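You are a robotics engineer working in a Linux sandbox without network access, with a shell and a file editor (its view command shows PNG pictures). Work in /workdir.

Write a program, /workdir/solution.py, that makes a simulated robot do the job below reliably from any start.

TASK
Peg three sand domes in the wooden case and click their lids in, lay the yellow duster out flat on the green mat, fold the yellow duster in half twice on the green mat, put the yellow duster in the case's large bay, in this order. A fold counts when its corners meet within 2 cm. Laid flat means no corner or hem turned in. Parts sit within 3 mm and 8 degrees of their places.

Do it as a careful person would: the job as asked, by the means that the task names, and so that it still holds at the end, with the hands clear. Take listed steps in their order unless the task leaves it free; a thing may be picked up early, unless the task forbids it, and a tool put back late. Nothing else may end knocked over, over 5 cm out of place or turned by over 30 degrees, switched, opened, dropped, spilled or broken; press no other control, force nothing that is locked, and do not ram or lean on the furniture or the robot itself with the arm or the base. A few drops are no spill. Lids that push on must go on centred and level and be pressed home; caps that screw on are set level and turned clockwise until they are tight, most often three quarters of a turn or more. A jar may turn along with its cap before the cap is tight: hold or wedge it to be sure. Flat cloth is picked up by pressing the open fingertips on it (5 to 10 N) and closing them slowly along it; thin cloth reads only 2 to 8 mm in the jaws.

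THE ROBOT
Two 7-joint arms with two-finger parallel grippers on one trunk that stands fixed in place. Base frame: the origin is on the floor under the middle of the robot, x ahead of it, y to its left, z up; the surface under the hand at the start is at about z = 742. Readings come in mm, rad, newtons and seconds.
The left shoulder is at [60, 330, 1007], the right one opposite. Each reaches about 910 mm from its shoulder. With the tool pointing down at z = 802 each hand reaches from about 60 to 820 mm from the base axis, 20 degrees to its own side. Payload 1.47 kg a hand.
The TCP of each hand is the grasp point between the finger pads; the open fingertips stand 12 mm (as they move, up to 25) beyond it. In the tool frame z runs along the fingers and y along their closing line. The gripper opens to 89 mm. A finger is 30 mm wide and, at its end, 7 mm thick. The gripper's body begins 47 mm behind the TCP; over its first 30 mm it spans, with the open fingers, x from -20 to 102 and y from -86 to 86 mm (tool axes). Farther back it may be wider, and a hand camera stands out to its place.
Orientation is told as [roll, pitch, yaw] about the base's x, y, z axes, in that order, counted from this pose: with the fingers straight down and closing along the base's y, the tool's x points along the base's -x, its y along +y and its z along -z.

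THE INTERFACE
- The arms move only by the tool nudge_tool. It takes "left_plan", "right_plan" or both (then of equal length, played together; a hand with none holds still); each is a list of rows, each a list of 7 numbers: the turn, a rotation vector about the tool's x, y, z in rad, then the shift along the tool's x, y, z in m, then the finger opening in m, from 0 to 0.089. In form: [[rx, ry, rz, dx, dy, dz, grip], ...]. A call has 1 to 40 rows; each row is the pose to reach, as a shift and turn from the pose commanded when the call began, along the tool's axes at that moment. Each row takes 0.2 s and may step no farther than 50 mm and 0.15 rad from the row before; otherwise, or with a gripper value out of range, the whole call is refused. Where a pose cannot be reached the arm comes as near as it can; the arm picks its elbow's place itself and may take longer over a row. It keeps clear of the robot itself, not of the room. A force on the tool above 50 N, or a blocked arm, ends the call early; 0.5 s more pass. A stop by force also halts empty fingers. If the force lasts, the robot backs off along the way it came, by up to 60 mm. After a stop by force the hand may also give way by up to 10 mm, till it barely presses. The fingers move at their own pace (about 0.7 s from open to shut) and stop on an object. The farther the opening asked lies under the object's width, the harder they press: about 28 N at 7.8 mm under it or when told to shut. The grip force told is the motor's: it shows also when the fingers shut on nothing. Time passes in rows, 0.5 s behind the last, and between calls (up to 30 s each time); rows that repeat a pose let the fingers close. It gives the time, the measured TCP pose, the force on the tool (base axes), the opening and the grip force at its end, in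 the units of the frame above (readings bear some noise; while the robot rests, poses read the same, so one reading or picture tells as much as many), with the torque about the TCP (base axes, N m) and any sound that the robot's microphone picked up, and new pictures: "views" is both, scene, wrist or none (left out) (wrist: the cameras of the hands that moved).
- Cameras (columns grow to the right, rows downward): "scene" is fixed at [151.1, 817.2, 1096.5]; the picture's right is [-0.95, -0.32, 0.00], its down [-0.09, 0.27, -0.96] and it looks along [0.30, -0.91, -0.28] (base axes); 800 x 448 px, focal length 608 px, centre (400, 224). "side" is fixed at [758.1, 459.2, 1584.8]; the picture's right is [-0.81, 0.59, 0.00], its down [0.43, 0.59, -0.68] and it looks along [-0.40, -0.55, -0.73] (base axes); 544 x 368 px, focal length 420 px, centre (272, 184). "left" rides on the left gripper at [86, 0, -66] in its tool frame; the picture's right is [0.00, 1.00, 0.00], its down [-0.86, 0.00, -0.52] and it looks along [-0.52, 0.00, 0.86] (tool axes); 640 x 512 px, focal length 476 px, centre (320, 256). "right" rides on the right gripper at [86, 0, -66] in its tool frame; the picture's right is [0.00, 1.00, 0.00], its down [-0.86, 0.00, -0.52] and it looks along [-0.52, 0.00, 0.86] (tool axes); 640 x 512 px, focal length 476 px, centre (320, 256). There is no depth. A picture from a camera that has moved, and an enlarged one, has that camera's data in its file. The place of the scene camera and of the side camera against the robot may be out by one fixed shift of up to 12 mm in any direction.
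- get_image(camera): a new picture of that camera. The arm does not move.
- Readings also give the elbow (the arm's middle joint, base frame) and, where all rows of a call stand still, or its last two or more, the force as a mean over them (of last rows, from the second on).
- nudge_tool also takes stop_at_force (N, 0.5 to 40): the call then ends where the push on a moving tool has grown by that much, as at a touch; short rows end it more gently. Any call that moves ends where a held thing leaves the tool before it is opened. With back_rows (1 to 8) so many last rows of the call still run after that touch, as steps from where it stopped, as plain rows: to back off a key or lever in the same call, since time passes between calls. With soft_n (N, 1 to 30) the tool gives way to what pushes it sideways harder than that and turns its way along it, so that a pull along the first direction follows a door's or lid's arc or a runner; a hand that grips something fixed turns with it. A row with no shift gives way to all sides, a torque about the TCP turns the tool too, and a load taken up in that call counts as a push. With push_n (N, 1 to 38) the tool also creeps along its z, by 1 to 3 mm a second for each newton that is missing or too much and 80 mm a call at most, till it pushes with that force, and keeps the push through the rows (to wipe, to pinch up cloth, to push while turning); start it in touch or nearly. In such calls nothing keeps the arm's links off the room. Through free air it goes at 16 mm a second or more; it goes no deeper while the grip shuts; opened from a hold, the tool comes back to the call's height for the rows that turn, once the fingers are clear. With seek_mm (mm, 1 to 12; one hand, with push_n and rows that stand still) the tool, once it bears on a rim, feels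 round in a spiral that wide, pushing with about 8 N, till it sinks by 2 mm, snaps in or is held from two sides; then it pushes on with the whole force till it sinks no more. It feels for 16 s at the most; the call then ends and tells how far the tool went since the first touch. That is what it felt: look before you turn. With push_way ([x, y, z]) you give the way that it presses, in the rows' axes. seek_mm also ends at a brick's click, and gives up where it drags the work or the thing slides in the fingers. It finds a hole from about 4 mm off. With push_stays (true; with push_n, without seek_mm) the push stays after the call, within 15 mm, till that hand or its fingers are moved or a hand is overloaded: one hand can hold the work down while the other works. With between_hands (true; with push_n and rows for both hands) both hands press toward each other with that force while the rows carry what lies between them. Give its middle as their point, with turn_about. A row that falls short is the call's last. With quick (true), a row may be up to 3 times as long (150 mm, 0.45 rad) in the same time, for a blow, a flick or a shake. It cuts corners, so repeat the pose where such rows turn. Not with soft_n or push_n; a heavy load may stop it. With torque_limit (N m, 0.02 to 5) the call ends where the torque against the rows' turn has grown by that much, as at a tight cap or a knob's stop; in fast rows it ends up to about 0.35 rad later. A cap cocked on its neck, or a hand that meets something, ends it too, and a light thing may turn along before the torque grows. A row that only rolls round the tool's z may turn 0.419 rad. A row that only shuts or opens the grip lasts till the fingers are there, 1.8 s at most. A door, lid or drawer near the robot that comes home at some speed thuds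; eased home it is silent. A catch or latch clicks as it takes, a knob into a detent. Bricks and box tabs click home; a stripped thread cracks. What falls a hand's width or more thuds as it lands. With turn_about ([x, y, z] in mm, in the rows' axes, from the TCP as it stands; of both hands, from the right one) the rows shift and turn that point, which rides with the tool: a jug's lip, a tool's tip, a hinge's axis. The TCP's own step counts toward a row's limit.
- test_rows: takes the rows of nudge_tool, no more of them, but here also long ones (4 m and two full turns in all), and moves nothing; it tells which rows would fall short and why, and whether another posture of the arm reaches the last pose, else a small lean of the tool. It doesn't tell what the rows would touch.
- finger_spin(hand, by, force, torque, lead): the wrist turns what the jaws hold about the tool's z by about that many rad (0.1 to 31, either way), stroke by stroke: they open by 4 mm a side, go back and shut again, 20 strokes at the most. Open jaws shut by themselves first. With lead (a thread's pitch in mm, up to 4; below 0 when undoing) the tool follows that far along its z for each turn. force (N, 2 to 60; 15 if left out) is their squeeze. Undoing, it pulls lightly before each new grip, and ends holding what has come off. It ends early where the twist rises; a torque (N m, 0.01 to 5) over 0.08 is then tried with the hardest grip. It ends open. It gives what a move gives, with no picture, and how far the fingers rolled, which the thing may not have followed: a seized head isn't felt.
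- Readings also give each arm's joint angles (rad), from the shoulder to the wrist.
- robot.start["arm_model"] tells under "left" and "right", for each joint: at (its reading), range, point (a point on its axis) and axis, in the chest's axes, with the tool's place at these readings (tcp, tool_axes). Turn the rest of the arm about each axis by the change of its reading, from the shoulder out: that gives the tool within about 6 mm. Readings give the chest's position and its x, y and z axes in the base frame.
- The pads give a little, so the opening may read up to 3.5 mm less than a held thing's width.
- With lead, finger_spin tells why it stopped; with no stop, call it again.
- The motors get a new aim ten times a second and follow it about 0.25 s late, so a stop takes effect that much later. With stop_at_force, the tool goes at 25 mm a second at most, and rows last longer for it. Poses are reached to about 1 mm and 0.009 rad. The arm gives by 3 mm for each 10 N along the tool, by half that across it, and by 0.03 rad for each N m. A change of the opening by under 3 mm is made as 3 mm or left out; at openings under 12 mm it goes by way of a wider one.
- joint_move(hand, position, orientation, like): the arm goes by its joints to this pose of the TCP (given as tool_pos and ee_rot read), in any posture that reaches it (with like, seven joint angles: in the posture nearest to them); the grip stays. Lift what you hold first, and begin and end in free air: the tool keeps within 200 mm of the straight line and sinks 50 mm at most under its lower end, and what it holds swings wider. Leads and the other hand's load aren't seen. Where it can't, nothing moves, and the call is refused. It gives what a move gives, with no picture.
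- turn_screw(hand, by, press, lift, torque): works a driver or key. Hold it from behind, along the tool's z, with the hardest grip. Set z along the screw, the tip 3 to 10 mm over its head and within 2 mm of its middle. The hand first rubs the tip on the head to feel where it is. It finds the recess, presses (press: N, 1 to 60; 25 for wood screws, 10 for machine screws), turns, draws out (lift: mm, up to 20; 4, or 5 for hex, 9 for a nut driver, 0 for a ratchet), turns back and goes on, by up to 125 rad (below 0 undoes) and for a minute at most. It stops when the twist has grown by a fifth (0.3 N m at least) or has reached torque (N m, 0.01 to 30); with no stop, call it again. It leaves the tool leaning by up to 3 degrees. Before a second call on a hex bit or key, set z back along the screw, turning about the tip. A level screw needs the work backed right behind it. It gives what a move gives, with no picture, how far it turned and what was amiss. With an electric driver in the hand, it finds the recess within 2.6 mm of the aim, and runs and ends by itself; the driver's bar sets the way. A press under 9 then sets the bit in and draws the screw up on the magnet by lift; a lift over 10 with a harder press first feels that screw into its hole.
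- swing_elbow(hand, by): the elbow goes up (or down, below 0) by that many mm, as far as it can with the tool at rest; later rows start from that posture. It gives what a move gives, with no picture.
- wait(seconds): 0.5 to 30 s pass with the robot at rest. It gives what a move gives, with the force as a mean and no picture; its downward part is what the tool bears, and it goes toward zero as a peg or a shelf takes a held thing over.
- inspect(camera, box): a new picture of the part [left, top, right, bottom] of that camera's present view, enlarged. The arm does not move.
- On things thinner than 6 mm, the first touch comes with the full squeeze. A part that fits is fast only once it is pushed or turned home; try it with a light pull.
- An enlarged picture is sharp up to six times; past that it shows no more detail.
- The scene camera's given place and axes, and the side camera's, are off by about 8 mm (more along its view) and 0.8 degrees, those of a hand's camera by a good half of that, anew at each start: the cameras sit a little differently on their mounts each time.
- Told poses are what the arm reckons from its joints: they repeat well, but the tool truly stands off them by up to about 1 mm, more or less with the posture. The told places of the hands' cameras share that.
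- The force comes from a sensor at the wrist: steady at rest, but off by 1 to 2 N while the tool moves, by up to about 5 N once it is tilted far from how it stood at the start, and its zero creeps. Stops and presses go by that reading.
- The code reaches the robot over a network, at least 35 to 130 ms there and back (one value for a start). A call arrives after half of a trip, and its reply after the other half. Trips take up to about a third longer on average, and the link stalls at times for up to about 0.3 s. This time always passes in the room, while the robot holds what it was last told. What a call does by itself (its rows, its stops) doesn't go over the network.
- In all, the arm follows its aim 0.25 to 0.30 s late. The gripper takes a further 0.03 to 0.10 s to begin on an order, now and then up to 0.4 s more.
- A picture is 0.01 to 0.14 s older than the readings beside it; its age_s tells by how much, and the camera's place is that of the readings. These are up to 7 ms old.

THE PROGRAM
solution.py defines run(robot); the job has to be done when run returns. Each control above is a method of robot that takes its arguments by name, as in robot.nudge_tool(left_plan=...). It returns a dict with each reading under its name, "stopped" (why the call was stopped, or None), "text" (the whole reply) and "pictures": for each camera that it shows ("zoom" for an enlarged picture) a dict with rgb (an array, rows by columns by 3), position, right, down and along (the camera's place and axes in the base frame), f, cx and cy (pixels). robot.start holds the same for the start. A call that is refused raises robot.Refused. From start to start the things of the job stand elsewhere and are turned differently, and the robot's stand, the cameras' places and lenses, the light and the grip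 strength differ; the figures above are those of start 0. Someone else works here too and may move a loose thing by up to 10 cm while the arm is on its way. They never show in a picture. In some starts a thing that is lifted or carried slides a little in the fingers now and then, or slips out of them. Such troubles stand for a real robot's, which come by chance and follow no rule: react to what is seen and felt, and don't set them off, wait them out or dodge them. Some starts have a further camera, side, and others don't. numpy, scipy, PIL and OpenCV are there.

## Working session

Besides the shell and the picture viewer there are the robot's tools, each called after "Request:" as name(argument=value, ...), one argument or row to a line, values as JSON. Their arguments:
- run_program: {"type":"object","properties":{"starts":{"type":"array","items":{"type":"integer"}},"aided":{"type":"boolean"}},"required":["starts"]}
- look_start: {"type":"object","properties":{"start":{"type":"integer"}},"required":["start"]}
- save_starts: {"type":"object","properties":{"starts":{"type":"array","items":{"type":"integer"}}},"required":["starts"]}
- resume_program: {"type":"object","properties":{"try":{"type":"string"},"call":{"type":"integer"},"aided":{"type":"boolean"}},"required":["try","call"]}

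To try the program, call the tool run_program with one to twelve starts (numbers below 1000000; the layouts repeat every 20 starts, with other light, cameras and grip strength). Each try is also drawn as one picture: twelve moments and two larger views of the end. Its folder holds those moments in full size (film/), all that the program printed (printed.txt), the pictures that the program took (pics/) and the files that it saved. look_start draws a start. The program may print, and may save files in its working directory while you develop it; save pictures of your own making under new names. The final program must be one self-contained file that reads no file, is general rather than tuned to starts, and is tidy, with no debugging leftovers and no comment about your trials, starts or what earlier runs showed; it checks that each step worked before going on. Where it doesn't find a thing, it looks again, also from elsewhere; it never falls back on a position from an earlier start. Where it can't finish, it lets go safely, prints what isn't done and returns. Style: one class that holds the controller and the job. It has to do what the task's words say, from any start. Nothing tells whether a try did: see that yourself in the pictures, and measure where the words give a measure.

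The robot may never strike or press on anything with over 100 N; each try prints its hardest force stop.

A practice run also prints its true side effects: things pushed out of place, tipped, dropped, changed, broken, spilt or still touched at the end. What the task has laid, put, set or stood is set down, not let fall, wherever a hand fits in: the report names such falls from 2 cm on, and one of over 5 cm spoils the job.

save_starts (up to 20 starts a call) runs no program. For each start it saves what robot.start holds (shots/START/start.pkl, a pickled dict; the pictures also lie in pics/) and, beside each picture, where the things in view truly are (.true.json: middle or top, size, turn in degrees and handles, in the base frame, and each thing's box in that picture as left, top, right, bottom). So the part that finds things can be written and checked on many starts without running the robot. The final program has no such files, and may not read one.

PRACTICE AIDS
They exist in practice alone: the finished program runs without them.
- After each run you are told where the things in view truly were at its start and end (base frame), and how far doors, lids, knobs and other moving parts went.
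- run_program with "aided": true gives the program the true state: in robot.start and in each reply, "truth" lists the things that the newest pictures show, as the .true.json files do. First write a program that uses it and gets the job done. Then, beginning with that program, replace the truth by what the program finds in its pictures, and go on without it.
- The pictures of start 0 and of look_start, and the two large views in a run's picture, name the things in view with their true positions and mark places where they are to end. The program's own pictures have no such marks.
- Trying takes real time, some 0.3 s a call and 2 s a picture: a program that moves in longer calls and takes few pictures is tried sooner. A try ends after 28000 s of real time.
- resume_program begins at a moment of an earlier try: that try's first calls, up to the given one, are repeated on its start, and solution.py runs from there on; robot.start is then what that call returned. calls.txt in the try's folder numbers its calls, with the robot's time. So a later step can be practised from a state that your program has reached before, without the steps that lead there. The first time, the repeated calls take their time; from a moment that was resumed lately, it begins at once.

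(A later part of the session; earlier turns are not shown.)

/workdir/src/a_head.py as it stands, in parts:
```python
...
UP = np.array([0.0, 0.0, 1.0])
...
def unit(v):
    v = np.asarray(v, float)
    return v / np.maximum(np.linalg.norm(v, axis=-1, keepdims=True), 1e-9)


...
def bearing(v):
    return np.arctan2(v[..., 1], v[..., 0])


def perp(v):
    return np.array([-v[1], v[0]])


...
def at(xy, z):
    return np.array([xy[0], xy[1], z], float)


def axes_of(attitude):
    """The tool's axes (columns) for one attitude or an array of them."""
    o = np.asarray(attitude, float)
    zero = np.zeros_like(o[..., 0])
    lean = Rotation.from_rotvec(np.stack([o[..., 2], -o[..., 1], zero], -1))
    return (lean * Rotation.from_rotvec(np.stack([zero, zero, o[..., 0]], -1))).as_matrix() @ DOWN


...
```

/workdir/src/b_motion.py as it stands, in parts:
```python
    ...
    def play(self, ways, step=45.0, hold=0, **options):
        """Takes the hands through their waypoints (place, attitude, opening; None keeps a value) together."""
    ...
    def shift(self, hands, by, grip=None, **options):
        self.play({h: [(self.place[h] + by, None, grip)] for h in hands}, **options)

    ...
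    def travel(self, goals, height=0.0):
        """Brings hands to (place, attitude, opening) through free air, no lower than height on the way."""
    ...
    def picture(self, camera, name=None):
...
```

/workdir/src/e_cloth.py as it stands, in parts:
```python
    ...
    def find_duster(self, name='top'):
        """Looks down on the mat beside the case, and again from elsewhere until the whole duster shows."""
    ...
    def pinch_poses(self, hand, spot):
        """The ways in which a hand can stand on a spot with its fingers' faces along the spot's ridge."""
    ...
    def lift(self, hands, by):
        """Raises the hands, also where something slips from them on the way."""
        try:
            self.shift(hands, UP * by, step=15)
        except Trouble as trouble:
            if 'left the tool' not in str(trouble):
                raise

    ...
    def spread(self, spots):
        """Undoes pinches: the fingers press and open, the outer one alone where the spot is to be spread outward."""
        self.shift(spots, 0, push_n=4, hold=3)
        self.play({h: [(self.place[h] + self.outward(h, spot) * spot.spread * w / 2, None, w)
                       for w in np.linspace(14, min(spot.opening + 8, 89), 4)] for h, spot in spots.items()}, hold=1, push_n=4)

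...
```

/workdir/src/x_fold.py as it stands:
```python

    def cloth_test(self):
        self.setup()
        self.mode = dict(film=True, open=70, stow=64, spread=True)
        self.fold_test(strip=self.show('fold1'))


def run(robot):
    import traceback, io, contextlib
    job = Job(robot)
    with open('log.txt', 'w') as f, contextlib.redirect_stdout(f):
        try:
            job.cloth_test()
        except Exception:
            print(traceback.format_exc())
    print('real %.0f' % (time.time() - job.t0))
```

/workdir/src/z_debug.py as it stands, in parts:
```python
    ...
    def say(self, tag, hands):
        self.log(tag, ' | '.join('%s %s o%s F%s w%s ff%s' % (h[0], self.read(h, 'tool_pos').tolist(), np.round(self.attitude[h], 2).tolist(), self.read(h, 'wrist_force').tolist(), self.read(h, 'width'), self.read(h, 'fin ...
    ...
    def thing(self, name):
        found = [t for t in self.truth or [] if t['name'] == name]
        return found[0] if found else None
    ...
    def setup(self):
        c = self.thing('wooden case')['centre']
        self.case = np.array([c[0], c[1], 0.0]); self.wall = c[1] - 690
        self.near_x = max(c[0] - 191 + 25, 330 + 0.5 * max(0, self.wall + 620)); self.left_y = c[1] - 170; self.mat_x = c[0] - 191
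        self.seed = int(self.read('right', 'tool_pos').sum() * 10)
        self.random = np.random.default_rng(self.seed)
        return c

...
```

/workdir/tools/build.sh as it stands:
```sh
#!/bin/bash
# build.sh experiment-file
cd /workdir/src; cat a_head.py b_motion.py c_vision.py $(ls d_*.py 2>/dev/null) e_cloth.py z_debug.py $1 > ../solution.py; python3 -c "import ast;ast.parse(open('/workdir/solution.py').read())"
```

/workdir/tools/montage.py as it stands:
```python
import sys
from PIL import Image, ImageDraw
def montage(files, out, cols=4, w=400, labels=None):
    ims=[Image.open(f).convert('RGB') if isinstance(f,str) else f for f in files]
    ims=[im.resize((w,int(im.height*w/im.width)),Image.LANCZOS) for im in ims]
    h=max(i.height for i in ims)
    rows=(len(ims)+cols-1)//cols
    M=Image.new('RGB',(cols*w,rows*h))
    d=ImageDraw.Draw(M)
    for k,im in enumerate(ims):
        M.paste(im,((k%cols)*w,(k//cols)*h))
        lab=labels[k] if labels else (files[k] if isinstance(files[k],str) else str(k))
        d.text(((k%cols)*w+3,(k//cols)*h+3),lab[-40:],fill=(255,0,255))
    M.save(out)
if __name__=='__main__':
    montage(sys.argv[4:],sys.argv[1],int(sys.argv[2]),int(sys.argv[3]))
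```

```bash
cd /workdir; d=$(ls -d runs/* | tail -1); grep -v PIC $d/log.txt | sed -E 's/ o\[[^]]*\]//g' | cut -c1-170; python3 tools/montage.py tmp/a.png 4 480 $(ls $d/p*.png | tail -4)
```

```text
 104.4   TRUE corners [[370, -83, 743], [372, -86, 747], [632, -290, 749], [632, -282, 744]] open 0.51 top 755.0 dist [5, 330, 9, 329, 333, 325]
 104.4 SHAPE fold1 area 54324 ('sides', [340.0, 161.0, 338.0, 161.0], 'wavy', 5, 'blunt', [8.0, 2.0, 2.0, 1.0], 'skew', 1)
 104.4 plan cost 0.71 gap 43
 110.2 press l [586.6, -80.0, 763.0] F[-0.4, 1.2, 7.1] w70.9 ff1.9 | r [509.2, -180.6, 763.6] F[-1.5, -2.0, 8.9] w70.9 ff2.5
 116.8 shut l [587.3, -80.8, 770.9] F[0.5, -1.0, 4.4] w6.1 ff21.4 | r [507.6, -180.9, 770.8] F[1.2, 0.8, 1.0] w13.0 ff18.2
 117.9 lifted l [585.9, -79.4, 792.6] F[-0.7, -1.1, -0.1] w6.1 ff20.8 | r [506.8, -180.4, 795.4] F[1.1, 0.9, -0.4] w13.0 ff17.5
 120.4 up l [653.0, -63.8, 944.8] F[-0.1, -2.3, -0.1] w5.8 ff20.3 | r [624.5, -190.5, 943.4] F[0.9, 1.8, 0.1] w13.0 ff17.3
 121.7   TRUE corners [[602, -159, 743], [616, -195, 767], [651, -197, 787], [640, -151, 767]] open 0.08 top 939.0 dist [45, 40, 51, 45, 76, 50]
 124.5 laid l [484.1, -21.4, 777.0] F[0.6, -2.9, 2.9] w6.1 ff21.6 | r [450.3, -147.4, 775.8] F[1.2, 2.4, 0.1] w13.0 ff18.4
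 130.7   TRUE corners [[602, -159, 743], [586, -193, 744], [565, -189, 750], [601, -154, 760]] open 0.29 top 771.0 dist [37, 22, 51, 17, 48, 44]
 130.7 SHAPE fold2 area 30731 ('sides', [194.0, 174.0, 179.0, 163.0], 'wavy', 20, 'blunt', [3.0, 22.0, 4.0, 2.0], 'skew', 1)
 130.7 plan cost 0.71 gap 42
 136.2 press l [481.0, -21.9, 764.3] F[1.4, 0.9, 6.6] w64.8 ff2.4 | r [446.3, -145.0, 765.3] F[0.7, -1.8, 5.7] w64.8 ff1.1
 144.6 shut l [502.3, -29.9, 770.9] F[-0.8, -0.9, 3.1] w7.9 ff3.1 | r [469.4, -151.0, 772.2] F[1.2, 2.0, 2.2] w6.1 ff12.6
 150.7 shut l [502.3, -29.9, 770.9] F[-0.8, -0.9, 3.2] w7.6 ff3.6 | r [469.4, -151.8, 771.8] F[1.3, 0.5, 2.7] w5.8 ff21.3
 156.8 shut l [502.3, -29.9, 770.9] F[-0.8, -0.8, 3.3] w7.6 ff3.0
 158.4 lifted l [503.1, -27.5, 793.9] F[0.5, 0.1, 0.0] w4.7 ff28.0 | r [468.9, -151.8, 795.2] F[0.5, -0.1, -0.2] w5.8 ff21.5
 161.4 up l [398.0, 224.8, 943.4] F[0.2, -0.1, 0.0] w4.3 ff27.6 | r [399.6, 96.9, 943.4] F[0.5, -0.6, -0.3] w5.8 ff20.7
 162.7   TRUE corners [[423, 99, 749], [405, 84, 768], [426, 91, 823], [427, 115, 787]] open 0.08 top 940.0 dist [30, 59, 43, 41, 74, 42]
 165.5 laid l [567.8, 226.1, 784.1] F[-0.3, -0.1, 3.4] w4.7 ff28.0 | r [570.4, 96.4, 787.1] F[0.6, -0.1, 5.2] w5.8 ff21.2
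 172.8   TRUE corners [[419, 100, 749], [420, 88, 749], [485, 83, 749], [467, 112, 749]] open 0.26 top 786.0 dist [12, 65, 34, 49, 68, 52]
```

View /workdir/tmp/a.png

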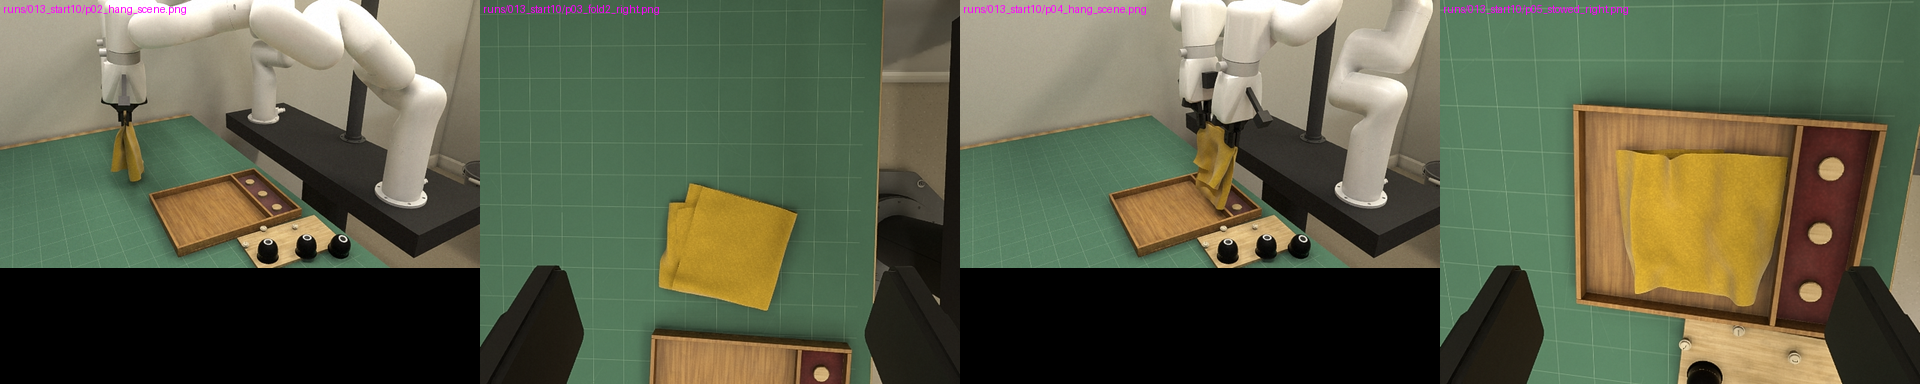

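```bash
cd /workdir && cat > src/x_pinch.py <<'E'

    def try_under(self, h, hem, inward, slide, press, tilt, edge, opening=40, double=False):
        spot = self.spot(hem + inward * (edge + 15), bearing(inward), inward, opening, lean=tilt)
        pose = min(self.pinch_poses(h, spot), key=lambda p: axes_of(p.attitude)[:2, 0] @ inward + 0.1 * p.cost)
        I = at(inward, 0); first = pose.place + I * 8
        self.travel({h: (first + UP * 35, pose.attitude, opening)}, 800)
        self.play({h: [(first + UP * 5, None, None)]}, step=25)
        self.shift([h], 0, push_n=press, hold=3)
        self.picture(h, 'before')
        if double:
            self.play({h: [(None, None, w) for w in (30, 20, 12)]}, hold=1, push_n=press)
            self.play({h: [(self.place[h] + UP * 6, None, 7), (self.place[h] + UP * 6 + I * slide, None, 7), (None, None, 20), (None, None, opening)]}, hold=1)
        else:
            self.play({h: [(self.place[h] + I * slide, None, None)]}, step=5, hold=1, push_n=press)
        self.play({h: [(self.place[h] + UP * 10, None, None), (pose.place + UP * 10, None, None), (pose.place + UP * 4, None, None)]})
        self.shift([h], 0, push_n=8, hold=3)
        self.picture(h, 'slid')
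        self.play({h: [(None, None, w) for w in np.linspace(opening, 12, 4)[1:]]}, hold=1, push_n=8)
        self.play({h: [(self.place[h] + UP * 5, None, 7), (None, None, None), (None, None, 0)]})
        self.say('shut', [h])
        self.lift([h], 25)
        self.say('lifted', [h])
        self.picture(h, 'lifted')
        self.shift([h], -UP * 24, step=13)
        spot.outer = 1; self.spread({h: spot})
        self.lift([h], 35)

    def cloth_test(self):
        self.setup(); self.mode = {}
        t = np.array(self.thing('yellow duster')['own_corners'])[:, :2]
        a, b = t[0], t[3]
        along = unit(b - a); inward = perp(along); m = (a + b) / 2
        self.try_under('right', m, inward, 14, 3, 0.15, 3)
        self.try_under('right', m - along * 105, inward, 14, 8, 0.15, 3)
        self.try_under('right', m + along * 105, inward, 14, 6, 0.15, 3, double=True)
        self.find_duster()

E
sed -n '/^def run/,$p' src/x_fold.py | sed '1i\\' >> src/x_pinch.py; tools/build.sh x_pinch.py
```

```text
(no output)
```

Request:
resume_program(
  try="011_start10",
  call=46,
  aided=true,
)

```text
start 10: the program ran to its end; ended at 175 s after 51 calls; force stops 0; side effects: none; picture: runs/014_start10/film.png
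truly, at the start (base frame, mm): collared sand dome middle [356.0, 420.0, 765.0], turned -86.0 degrees; collared sand dome middle [420.0, 390.0, 768.0], turned -152.0 degrees; collared sand dome middle [495.0, 363.0, 768.0], turned -95.0 degrees; cast lid middle [519.0, 317.0, 756.0], turned 47.0 degrees; cast lid middle [393.0, 318.0, 756.0], turned 170.0 degrees; cast lid middle [458.0, 290.0, 756.0], turned 87.0 degrees; yellow duster middle [649.0, -226.0, 763.0], its own corners [[624.0, -245.0, 743.0], [529.0, -251.0, 743.0], [751.0, -256.0, 787.0], [768.0, -246.0, 743.0]], 26% lying open; green mat top [691.0, 110.0, 742.0], turned -90.0 degrees; case's large bay top [527.0, 150.0, 748.0], turned -90.0 degrees; dome board middle [425.0, 344.0, 746.0], turned -95.0 degrees; wooden case middle [490.0, 150.0, 754.0], turned -90.0 degrees
truly, at the end (base frame, mm): collared sand dome middle [356.0, 420.0, 765.0], turned -86.0 degrees; collared sand dome middle [420.0, 390.0, 768.0], turned -152.0 degrees; collared sand dome middle [495.0, 363.0, 768.0], turned -95.0 degrees; cast lid middle [519.0, 317.0, 756.0], turned 47.0 degrees; cast lid middle [393.0, 318.0, 756.0], turned 170.0 degrees; cast lid middle [458.0, 290.0, 756.0], turned 87.0 degrees; yellow duster middle [547.0, -126.0, 745.0], its own corners [[376.0, -98.0, 743.0], [378.0, -92.0, 749.0], [622.0, -282.0, 753.0], [610.0, -265.0, 743.0]], 49% lying open; green mat top [691.0, 110.0, 742.0], turned -90.0 degrees; case's large bay top [530.0, 160.0, 748.0], turned -92.0 degrees; dome board middle [425.0, 344.0, 746.0], turned -95.0 degrees; wooden case middle [493.0, 161.0, 754.0], turned -92.0 degrees
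real 320
```

```bash
cd /workdir; d=$(ls -d runs/* | tail -1); grep -v PIC $d/log.txt | sed -E 's/ o\[[^]]*\]//g' | cut -c1-170; python3 - $d <<'E'
import sys,glob; sys.path[:0]=['tools']
from montage import montage
from PIL import Image
fs=sorted(glob.glob(sys.argv[1]+'/p*.png'))
montage([Image.open(f).crop((60,150,580,450)) for f in fs[:9]],'tmp/a.png',3,520,[f.split('/')[-1] for f in fs])
E
```

```text
 116.3 shut r [510.3, -169.9, 771.5] F[0.5, -0.6, 2.4] w4.7 ff27.8
 117.5 lifted r [509.7, -170.5, 795.3] F[0.4, -0.8, 0.0] w4.7 ff27.8
 136.9 shut r [425.4, -106.8, 771.6] F[0.3, -0.7, 0.4] w3.2 ff27.7
 137.9 lifted r [425.3, -106.9, 795.7] F[0.3, -0.4, 0.1] w3.2 ff27.9
 165.0 shut r [594.2, -234.3, 771.4] F[1.2, -0.6, 2.3] w7.6 ff3.3
 166.1 lifted r [593.4, -234.2, 795.5] F[0.1, -0.6, -0.3] w7.6 ff3.1
 174.4   TRUE corners [[376, -98, 743], [378, -92, 749], [622, -282, 753], [610, -265, 743]] open 0.49 top 763.0 dist [8, 309, 23, 287, 307, 289]
```

View /workdir/tmp/a.png

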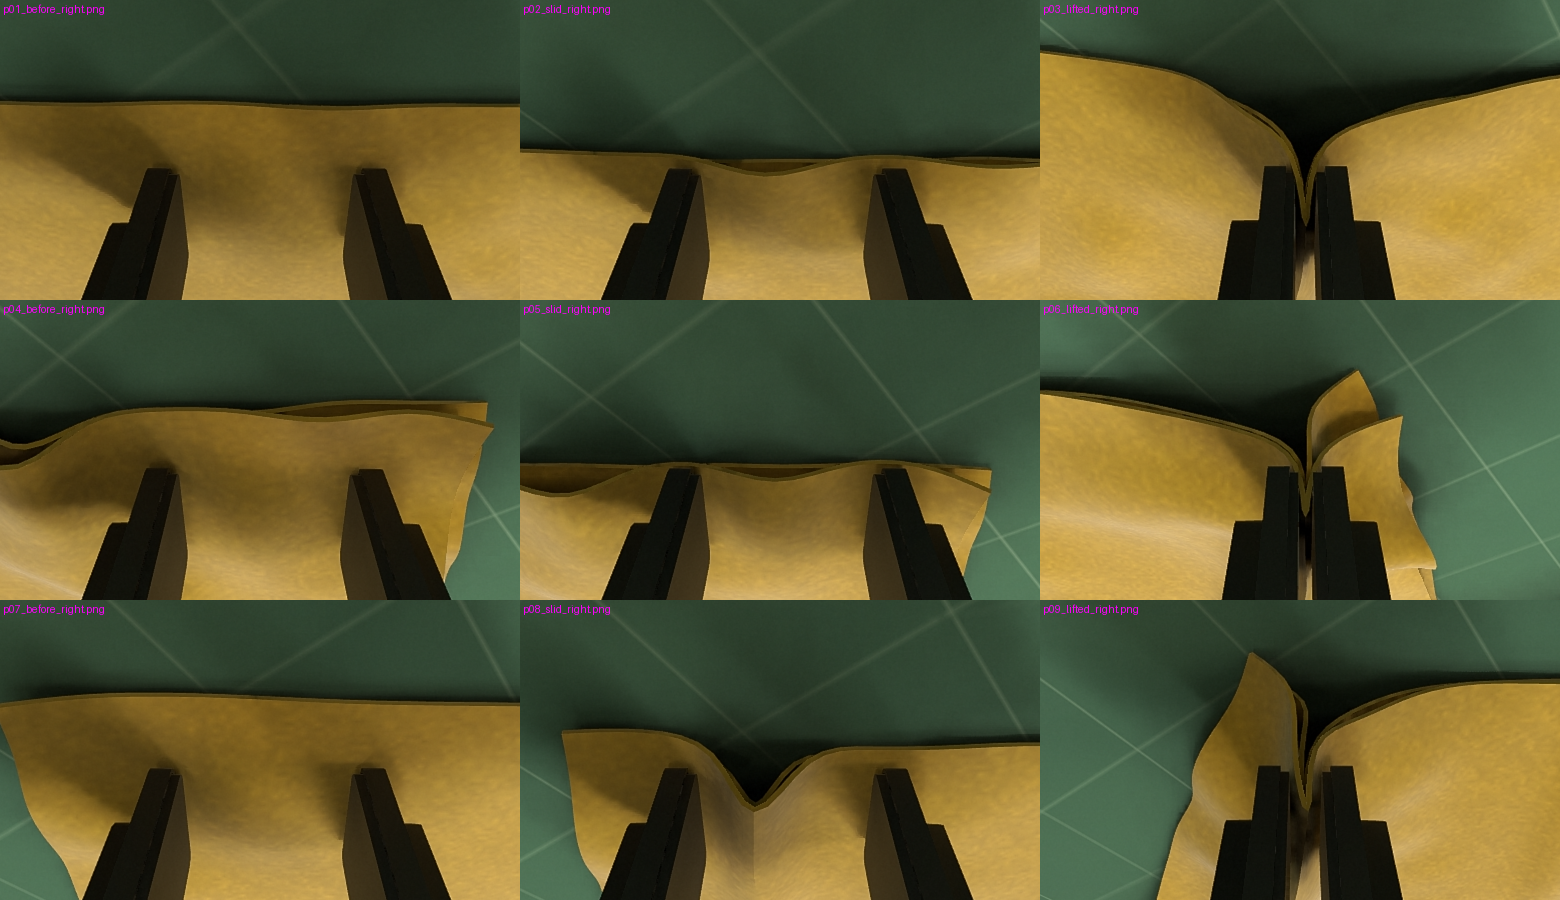

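```bash
cd /workdir; ls; ls src tools runs; cat tools/build.sh; wc -l src/*; cat src/a_head.py src/b_motion.py
```

```text
base.py
cloth1.py
exp1.py
exp2.py
exp3.py
exp4.py
exp5.py
pics
runs
shots
solution.py
src
start0
tmp
tools
runs:
002_start17
002_start2
003_start0
004_start0
004_start11
004_start16
004_start6
005_start0
005_start10
005_start14
005_start6
006_start0
006_start1
006_start11
006_start14
006_start16
006_start17
006_start3
006_start6
007_start0
007_start1
007_start10
007_start11
007_start14
007_start16
007_start17
007_start19
007_start3
007_start5
007_start6
007_start7
008_start5
009_start0
009_start1
009_start10
009_start14
009_start16
009_start17
009_start3
009_start5
009_start7
010_start17
011_start10
012_start10
013_start10
014_start10

src:
a_head.py
b_motion.py
c_vision.py
e_cloth.py
x_cloth.py
x_fold.py
x_pinch.py
z_debug.py

tools:
build.sh
grid.py
kin.py
mock.py
montage.py
pinches.py
pr.sh
seq.py
util.py
#!/bin/bash
# build.sh experiment-file
cd /workdir/src; cat a_head.py b_motion.py c_vision.py $(ls d_*.py 2>/dev/null) e_cloth.py z_debug.py $1 > ../solution.py; python3 -c "import ast;ast.parse(open('/workdir/solution.py').read())"
  109 src/a_head.py
  216 src/b_motion.py
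  101 src/c_vision.py
  448 src/e_cloth.py
   22 src/x_cloth.py
   16 src/x_fold.py
   47 src/x_pinch.py
   48 src/z_debug.py
 1007 total
"""Pegs three domes in the case, clicks their lids in, then flattens, folds and stows the duster.

Lengths are in mm and angles in rad, in the base frame. A hand's attitude is (yaw, lean x, lean y):
the fingers point from straight down towards (lean x, lean y) by that vector's length.
"""
import itertools
import json, time  #dbg
from types import SimpleNamespace

import cv2
import numpy as np
from PIL import Image  #dbg
from scipy.optimize import least_squares
from scipy.spatial.transform import Rotation

HANDS = ('left', 'right')
TABLE = 742.0
DOWN = np.diag([-1.0, 1.0, -1.0])
UP = np.array([0.0, 0.0, 1.0])
CAMERA, CAMERA_TILT = np.array([86.0, 0.0, -66.0]), 0.544
FINGERTIP = np.array([0.0, 0.0, 25.0])
UPPER_ARM, FOREARM = 297.7, 351.2
# Balls that enclose a hand (tool axes), and the radii of those along its arm from the wrist back.
HAND_BALLS = np.array([[0, 0, 5, 22], [0, 0, -60, 48], [80, 0, -70, 34], [0, 0, -125, 48], [0, 0, -190, 50],
                       [0, 0, -247, 62]], float)
RADII = np.r_[HAND_BALLS[:, 3], 75, 60, 65, 90, 65]
HAND_EDGES = np.array([[102, 28, -47], [102, -28, -47], [104, 0, -80], [-20, 62, -47], [-20, -62, -47],
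                       [20, 62, -47], [20, -62, -47], [-45, 0, -95]], float)
LEANS = np.array([v for v in itertools.product(np.arange(-20, 21) * 0.05, repeat=2) if np.hypot(*v) < 1.03])

CASE_HALF = np.array([152.0, 115.0])
BAY_OFFSET, BAY_HALF, CASE_FLOOR, CASE_TOP = 37.0, 109.0, 748.0, 766.0


class Trouble(Exception):
    """A step did not go as planned."""


def unit(v):
    v = np.asarray(v, float)
    return v / np.maximum(np.linalg.norm(v, axis=-1, keepdims=True), 1e-9)


def norm(v):
    return np.linalg.norm(v, axis=-1)


def wrap(angle, period=2 * np.pi):
    return (angle + period / 2) % period - period / 2


def heading(angle):
    return np.array([np.cos(angle), np.sin(angle)])


def bearing(v):
    return np.arctan2(v[..., 1], v[..., 0])


def perp(v):
    return np.array([-v[1], v[0]])


def cross(a, b):
    return a[..., 0] * b[..., 1] - a[..., 1] * b[..., 0]


def at(xy, z):
    return np.array([xy[0], xy[1], z], float)


def axes_of(attitude):
    """The tool's axes (columns) for one attitude or an array of them."""
    o = np.asarray(attitude, float)
    zero = np.zeros_like(o[..., 0])
    lean = Rotation.from_rotvec(np.stack([o[..., 2], -o[..., 1], zero], -1))
    return (lean * Rotation.from_rotvec(np.stack([zero, zero, o[..., 0]], -1))).as_matrix() @ DOWN


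def attitude_of(axes, yaw_near):
    lean = unit(axes[:2, 2]) * np.arccos(np.clip(-axes[2, 2], -1, 1))
    upright = Rotation.from_rotvec([-lean[1], lean[0], 0]).as_matrix() @ axes
    return np.array([yaw_near + wrap(bearing(-upright[:2, 0]) - yaw_near), *lean])


def angle_between(axes_a, axes_b):
    return Rotation.from_matrix(axes_a.T @ axes_b).magnitude()


def project(pic, points):
    d = np.asarray(points, float) - pic['position']
    depth = np.maximum(d @ pic['along'], 1e-3)
    return np.stack([pic['cx'] + pic['f'] * (d @ pic['right']) / depth,
                     pic['cy'] + pic['f'] * (d @ pic['down']) / depth], -1)


def rays(pic, pixels):
    uv = np.asarray(pixels, float)
    return pic['along'] + ((uv[..., :1] - pic['cx']) * pic['right'] + (uv[..., 1:] - pic['cy']) * pic['down']) / pic['f']


def on_plane(pic, pixels, z):
    d = rays(pic, pixels)
    return pic['position'] + d * (z - pic['position'][2]) / d[..., 2:]


class Job:
    """The controller of both arms and the job that it does."""

    def __init__(self, robot):
        self.robot = robot
        self.reply = robot.start
        model = self.reply['arm_model']
        self.shoulder = {h: np.add(self.reply['chest position'], model[h]['point'][0]) for h in HANDS}
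        self.sense = {h: np.sign(model[h]['axis'][0][2]) for h in HANDS}
        self.place, self.attitude, self.grip = {}, {}, {}
        for h in HANDS:
            self.sync(h, rewind=True)
            self.grip[h] = 0.0 if self.read(h, 'finger_force') > 3 else min(89.0, float(self.read(h, 'width')))
        self.wall = self.shoulder['right'][1] - 160
        self.case = None
        self.side = 320.0
        self.truth, self.shots, self.t0 = robot.start.get('truth'), 0, time.time()  #dbg

    # ------------------------------------------------------------------ the arms' geometry

    def read(self, hand, name):
        return np.array(self.reply[f'{hand}_{name}'], float)

    def easy_yaw(self, hand, place):
        """The yaw that leaves the last joint in the middle of its range."""
        return bearing(np.asarray(place)[:2] - self.shoulder[hand][:2]) - np.pi

    def arm(self, hand, places, attitudes):
        """Where the arm lies for an array of tool poses, with its elbow up."""
        shoulder, axes = self.shoulder[hand], axes_of(attitudes)
        z = axes[..., 2]
        hand_balls = places[:, None] + HAND_BALLS[:, :3] @ axes.transpose(0, 2, 1)
        flange = hand_balls[:, -1]
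        offset = unit((flange - shoulder) * [1, 1, 0])
        for _ in range(3):
            offset = unit(offset - z * (offset * z).sum(1, keepdims=True))
            wrist = flange - 76 * offset
            span, out = norm(wrist - shoulder), unit((wrist - shoulder) * [1, 1, 0])
            rise = np.arcsin((wrist - shoulder)[:, 2] / span) + np.arccos(
                np.clip((UPPER_ARM ** 2 + span ** 2 - FOREARM ** 2) / (2 * UPPER_ARM * span), -1, 1))
            elbow = shoulder + UPPER_ARM * (out * np.cos(rise)[:, None] + UP * np.sin(rise)[:, None])
            dip = np.arctan2((wrist - elbow)[:, 2], ((wrist - elbow) * out).sum(1)) - 0.222
            forearm = out * np.cos(dip)[:, None] + UP * np.sin(dip)[:, None]
            bend = np.arctan2((z * out).sum(1) * np.sin(dip) - z[:, 2] * np.cos(dip), (z * forearm).sum(1))
            offset = np.where(bend[:, None] > 0.15, forearm, out)
        offset = unit(flange - wrist)
        guess = bearing(places - shoulder) - np.pi - attitudes[:, 0]
        roll = guess + wrap(np.arctan2(-(offset * axes[..., 1]).sum(1), (offset * axes[..., 0]).sum(1)) - guess)
        links = [wrist, (2 * wrist + elbow) / 3, (wrist + 2 * elbow) / 3, elbow, (elbow + shoulder) / 2]
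        return SimpleNamespace(axes=axes, balls=np.concatenate([hand_balls, np.stack(links, 1)], 1), wrist=wrist,
                               elbow=elbow, out=out, span=span, bend=bend, roll=roll)

    def wall_shortfall(self, hand, arm):
        """By how much the arm comes too near the wall beside the table."""
        ahead = ((arm.elbow - self.shoulder[hand]) * arm.out).sum(1)
        swung = self.shoulder[hand][1] + 0.6 * np.minimum(ahead - 52, 0) + 52 * arm.out[:, 1]
        nearest = np.min([(arm.balls[:, :6, 1] - RADII[:6]).min(1) - 25, arm.wrist[:, 1] - 152,
                          np.minimum(arm.elbow[:, 1], swung) - 152], 0)
        return np.maximum(self.wall - nearest, 0)

    def misfit(self, hand, places, attitudes):
        """Zero for tool poses that the arm reaches clear of the room, else about the mm that it lacks."""
        arm = self.arm(hand, places, attitudes)
        edges = places[:, None] + HAND_EDGES @ arm.axes.transpose(0, 2, 1)
        lacks = [arm.span - 625, 190 - arm.span, 100 * (0.25 - arm.bend), 100 * (abs(arm.roll) - 2.8),
                 (self.ground(edges[..., :2], 15) + 8 - edges[..., 2]).max(1)]
        return np.maximum(lacks, 0).sum(0) + self.wall_shortfall(hand, arm)

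    def ground(self, xy, margin):
        """The height of what stands at these places: the mat, the case's rim or its domes."""
        if self.case is None:
            return np.full(xy.shape[:-1], TABLE)
        local = self.in_case(xy)
        inside = (abs(local) < CASE_HALF + margin).all(-1)
        domes = (abs(local - [-112, 0]) < np.array([21, 91]) + margin).all(-1)
        return np.where(domes, 792.0, np.where(inside, CASE_TOP, TABLE))

    def in_case(self, xy):
        ahead = heading(self.case[2])
        return (np.asarray(xy) - self.case[:2]) @ np.stack([ahead, perp(ahead)], 1)

    def from_case(self, x, y):
        ahead = heading(self.case[2])
        return self.case[:2] + x * ahead + y * perp(ahead)

    def best_pose(self, hand, tip, yaw, lean=(0, 0), leans=LEANS, flat=True):
        """The pose that fits and leans most nearly as asked, with the fingertips (flat: their lowest edge) at tip."""
        for options in (np.array([lean], float), leans):
            attitudes = np.c_[np.full(len(options), yaw), options]
            axes = axes_of(attitudes)
            places = tip - axes @ FINGERTIP + flat * UP * (15 * abs(axes[:, 2, :1]) + 5 * abs(axes[:, 2, 1:2]))
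            lack = self.misfit(hand, places, attitudes)
            cost = norm(options - lean) + 0.1 * lack
            k = np.argmin(cost)
            if lack[k] == 0:
                break
        return SimpleNamespace(place=places[k], attitude=attitudes[k], lack=lack[k], cost=cost[k])

    def arms_gap(self, left, right):
        a, b = (self.arm(h, p.place[None], p.attitude[None]).balls[0] for h, p in zip(HANDS, (left, right)))
        return (norm(a[:, None] - b) - RADII[:, None] - RADII).min()

    # ------------------------------------------------------------------ motion

    def sync(self, hand, rewind=False):
        """Takes the measured pose for the commanded one; with rewind, the yaw's whole turns come from the joints."""
        self.place[hand] = self.read(hand, 'tool_pos')
        if rewind:
            yaw = self.easy_yaw(hand, self.place[hand]) - self.sense[hand] * self.read(hand, 'joint angles')[6]
        else:
            yaw = self.attitude[hand][0]
        self.attitude[hand] = attitude_of(self.tool_axes(hand), yaw)

    def tool_axes(self, hand):
        return Rotation.from_euler('xyz', self.read(hand, 'ee_rot')).as_matrix() @ DOWN

    def fingertip(self, hand):
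        return self.place[hand] + axes_of(self.attitude[hand]) @ FINGERTIP

    def play(self, ways, step=45.0, hold=0, **options):
        """Takes the hands through their waypoints (place, attitude, opening; None keeps a value) together."""
        turn = 0.13
        if options.get('quick'):
            step, turn = 90.0, 0.33
        now = {h: (self.place[h], self.attitude[h], self.grip[h]) for h in ways}
        poses = {h: [] for h in ways}
        for points in zip(*ways.values()):
            goal = {h: [old if new is None else np.array(new, float) for old, new in zip(now[h], point)]
                    for h, point in zip(ways, points)}
            rows = max(1, *(int(np.ceil(max(norm(goal[h][0] - now[h][0]) / step,
                                            1.08 * norm(goal[h][1] - now[h][1]) / turn))) for h in ways))
            for h, s in itertools.product(ways, np.arange(1, rows + 1) / rows):
                poses[h].append((now[h][0] + s * (goal[h][0] - now[h][0]), now[h][1] + s * (goal[h][1] - now[h][1]),
                                 float(goal[h][2])))
            now = goal
        for h in ways:
            poses[h] += poses[h][-1:] * hold
        for first in range(0, max(map(len, poses.values())), 40):
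            self.nudge({h: poses[h][first:first + 40] for h in ways}, options)
            if self.reply['stopped']:
                if 'stop_at_force' in options:
                    return
                raise Trouble(self.reply['stopped'])

    def nudge(self, poses, options):
        plans = {}
        for h, rows in poses.items():
            back = axes_of(self.attitude[h]).T
            plans[h + '_plan'] = [[*map(float, Rotation.from_matrix(back @ axes_of(o)).as_rotvec()),
                                   *map(float, back @ (p - self.place[h]) / 1000), g / 1000] for p, o, g in rows]
        self.reply = self.robot.nudge_tool(**plans, **options)
        self.watch()  #dbg
        worst = 0
        for h, rows in poses.items():
            self.place[h], self.attitude[h], self.grip[h] = rows[-1]
            off = norm(self.place[h] - self.read(h, 'tool_pos'))
            turned = angle_between(axes_of(self.attitude[h]), self.tool_axes(h))
            felt = self.reply['stopped'] or 'push_n' in options
            if felt or off > 1.5 or turned > 0.02:
                if not felt and (off > 6 or turned > 0.03): self.log('short', h, round(off, 1), round(turned, 3), self.notes())  #dbg
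                self.sync(h)
            worst = max(worst, 0 if felt else off + 100 * turned)
        if worst > 30:
            raise Trouble('a hand fell short of its aim')

    def shift(self, hands, by, grip=None, **options):
        self.play({h: [(self.place[h] + by, None, grip)] for h in hands}, **options)

    def free_pose(self, hand, place, attitude):
        """The pose, or one near it that fits: leant about the fingertips, and moved off the wall if need be."""
        pose = self.best_pose(hand, place + axes_of(attitude) @ FINGERTIP, attitude[0], attitude[1:], flat=False)
        aside = self.wall_shortfall(hand, self.arm(hand, pose.place[None], pose.attitude[None]))[0]
        return pose.place + [aside, aside, 0], pose.attitude

    def travel(self, goals, height=0.0):
        """Brings hands to (place, attitude, opening) through free air, no lower than height on the way."""
        ways = {}
        for h, (place, attitude, grip) in goals.items():
            start, end = (at(p, max(p[2], height)) for p in (self.place[h], place))
            ways[h] = [(*self.free_pose(h, start + s * (end - start), self.attitude[h] + s * (attitude - self.attitude[h])),
                        grip if s else None) for s in np.linspace(0, 1, 5)] + [(place, attitude, grip)]
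        if all(place[2] >= height for place, _, _ in goals.values()):
            ways = {h: way[:-2] + way[-1:] for h, way in ways.items()}
        if all(self.place[h][2] >= height for h in goals):
            ways = {h: way[1:] for h, way in ways.items()}
        self.play(ways, quick=True, hold=1)

    def posture(self, hand, place, attitude):
        """Goes to a pose by the joints, ending with the elbow up and the shoulder half turned."""
        arm = self.arm(hand, place[None], attitude[None])
        way, sense = bearing(arm.out[0]), self.sense[hand]
        first = 0.5 * way + 0.1 if hand == 'right' else way
        like = [sense * first, 0.0, sense * (way - first), 2.0, 0.0, 1.2, sense * arm.roll[0]]
        angles = Rotation.from_matrix(axes_of(attitude) @ DOWN).as_euler('xyz')
        self.reply = self.robot.joint_move(hand=hand, position=place.tolist(), orientation=angles.tolist(),
                                           like=[float(q) for q in like])
        self.watch()  #dbg
        self.sync(hand, rewind=True)
        if self.reply['stopped']:
            raise Trouble(self.reply['stopped'])

    def view_pose(self, hand, aim, distance, yaw, tilt=0.0):
        """The pose that fits and has the camera look at aim from that far, as nearly as it can from straight above
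        (or tilted by so much, with the tool more upright)."""
        lean = (tilt - CAMERA_TILT) * heading(yaw)
        attitudes = np.c_[np.full(len(LEANS) + 1, yaw), np.r_[[lean], LEANS]]
        axes = axes_of(attitudes)
        places = aim - axes @ (CAMERA + distance * np.array([-np.sin(CAMERA_TILT), 0, np.cos(CAMERA_TILT)]))
        k = np.argmin(norm(attitudes[:, 1:] - lean) + 0.1 * self.misfit(hand, places, attitudes))
        return places[k], attitudes[k]

    def picture(self, camera, name=None):
        reply = self.robot.get_image(camera=camera)
        pic = {k: np.asarray(v) if k == 'rgb' else np.asarray(v, float) for k, v in reply['pictures'][camera].items()
               if k in ('rgb', 'position', 'right', 'down', 'along', 'f', 'cx', 'cy')}
        self.truth = reply.get('truth', self.truth)  #dbg
        if name: self.keep(pic, name + '_' + camera)  #dbg
        return pic
```

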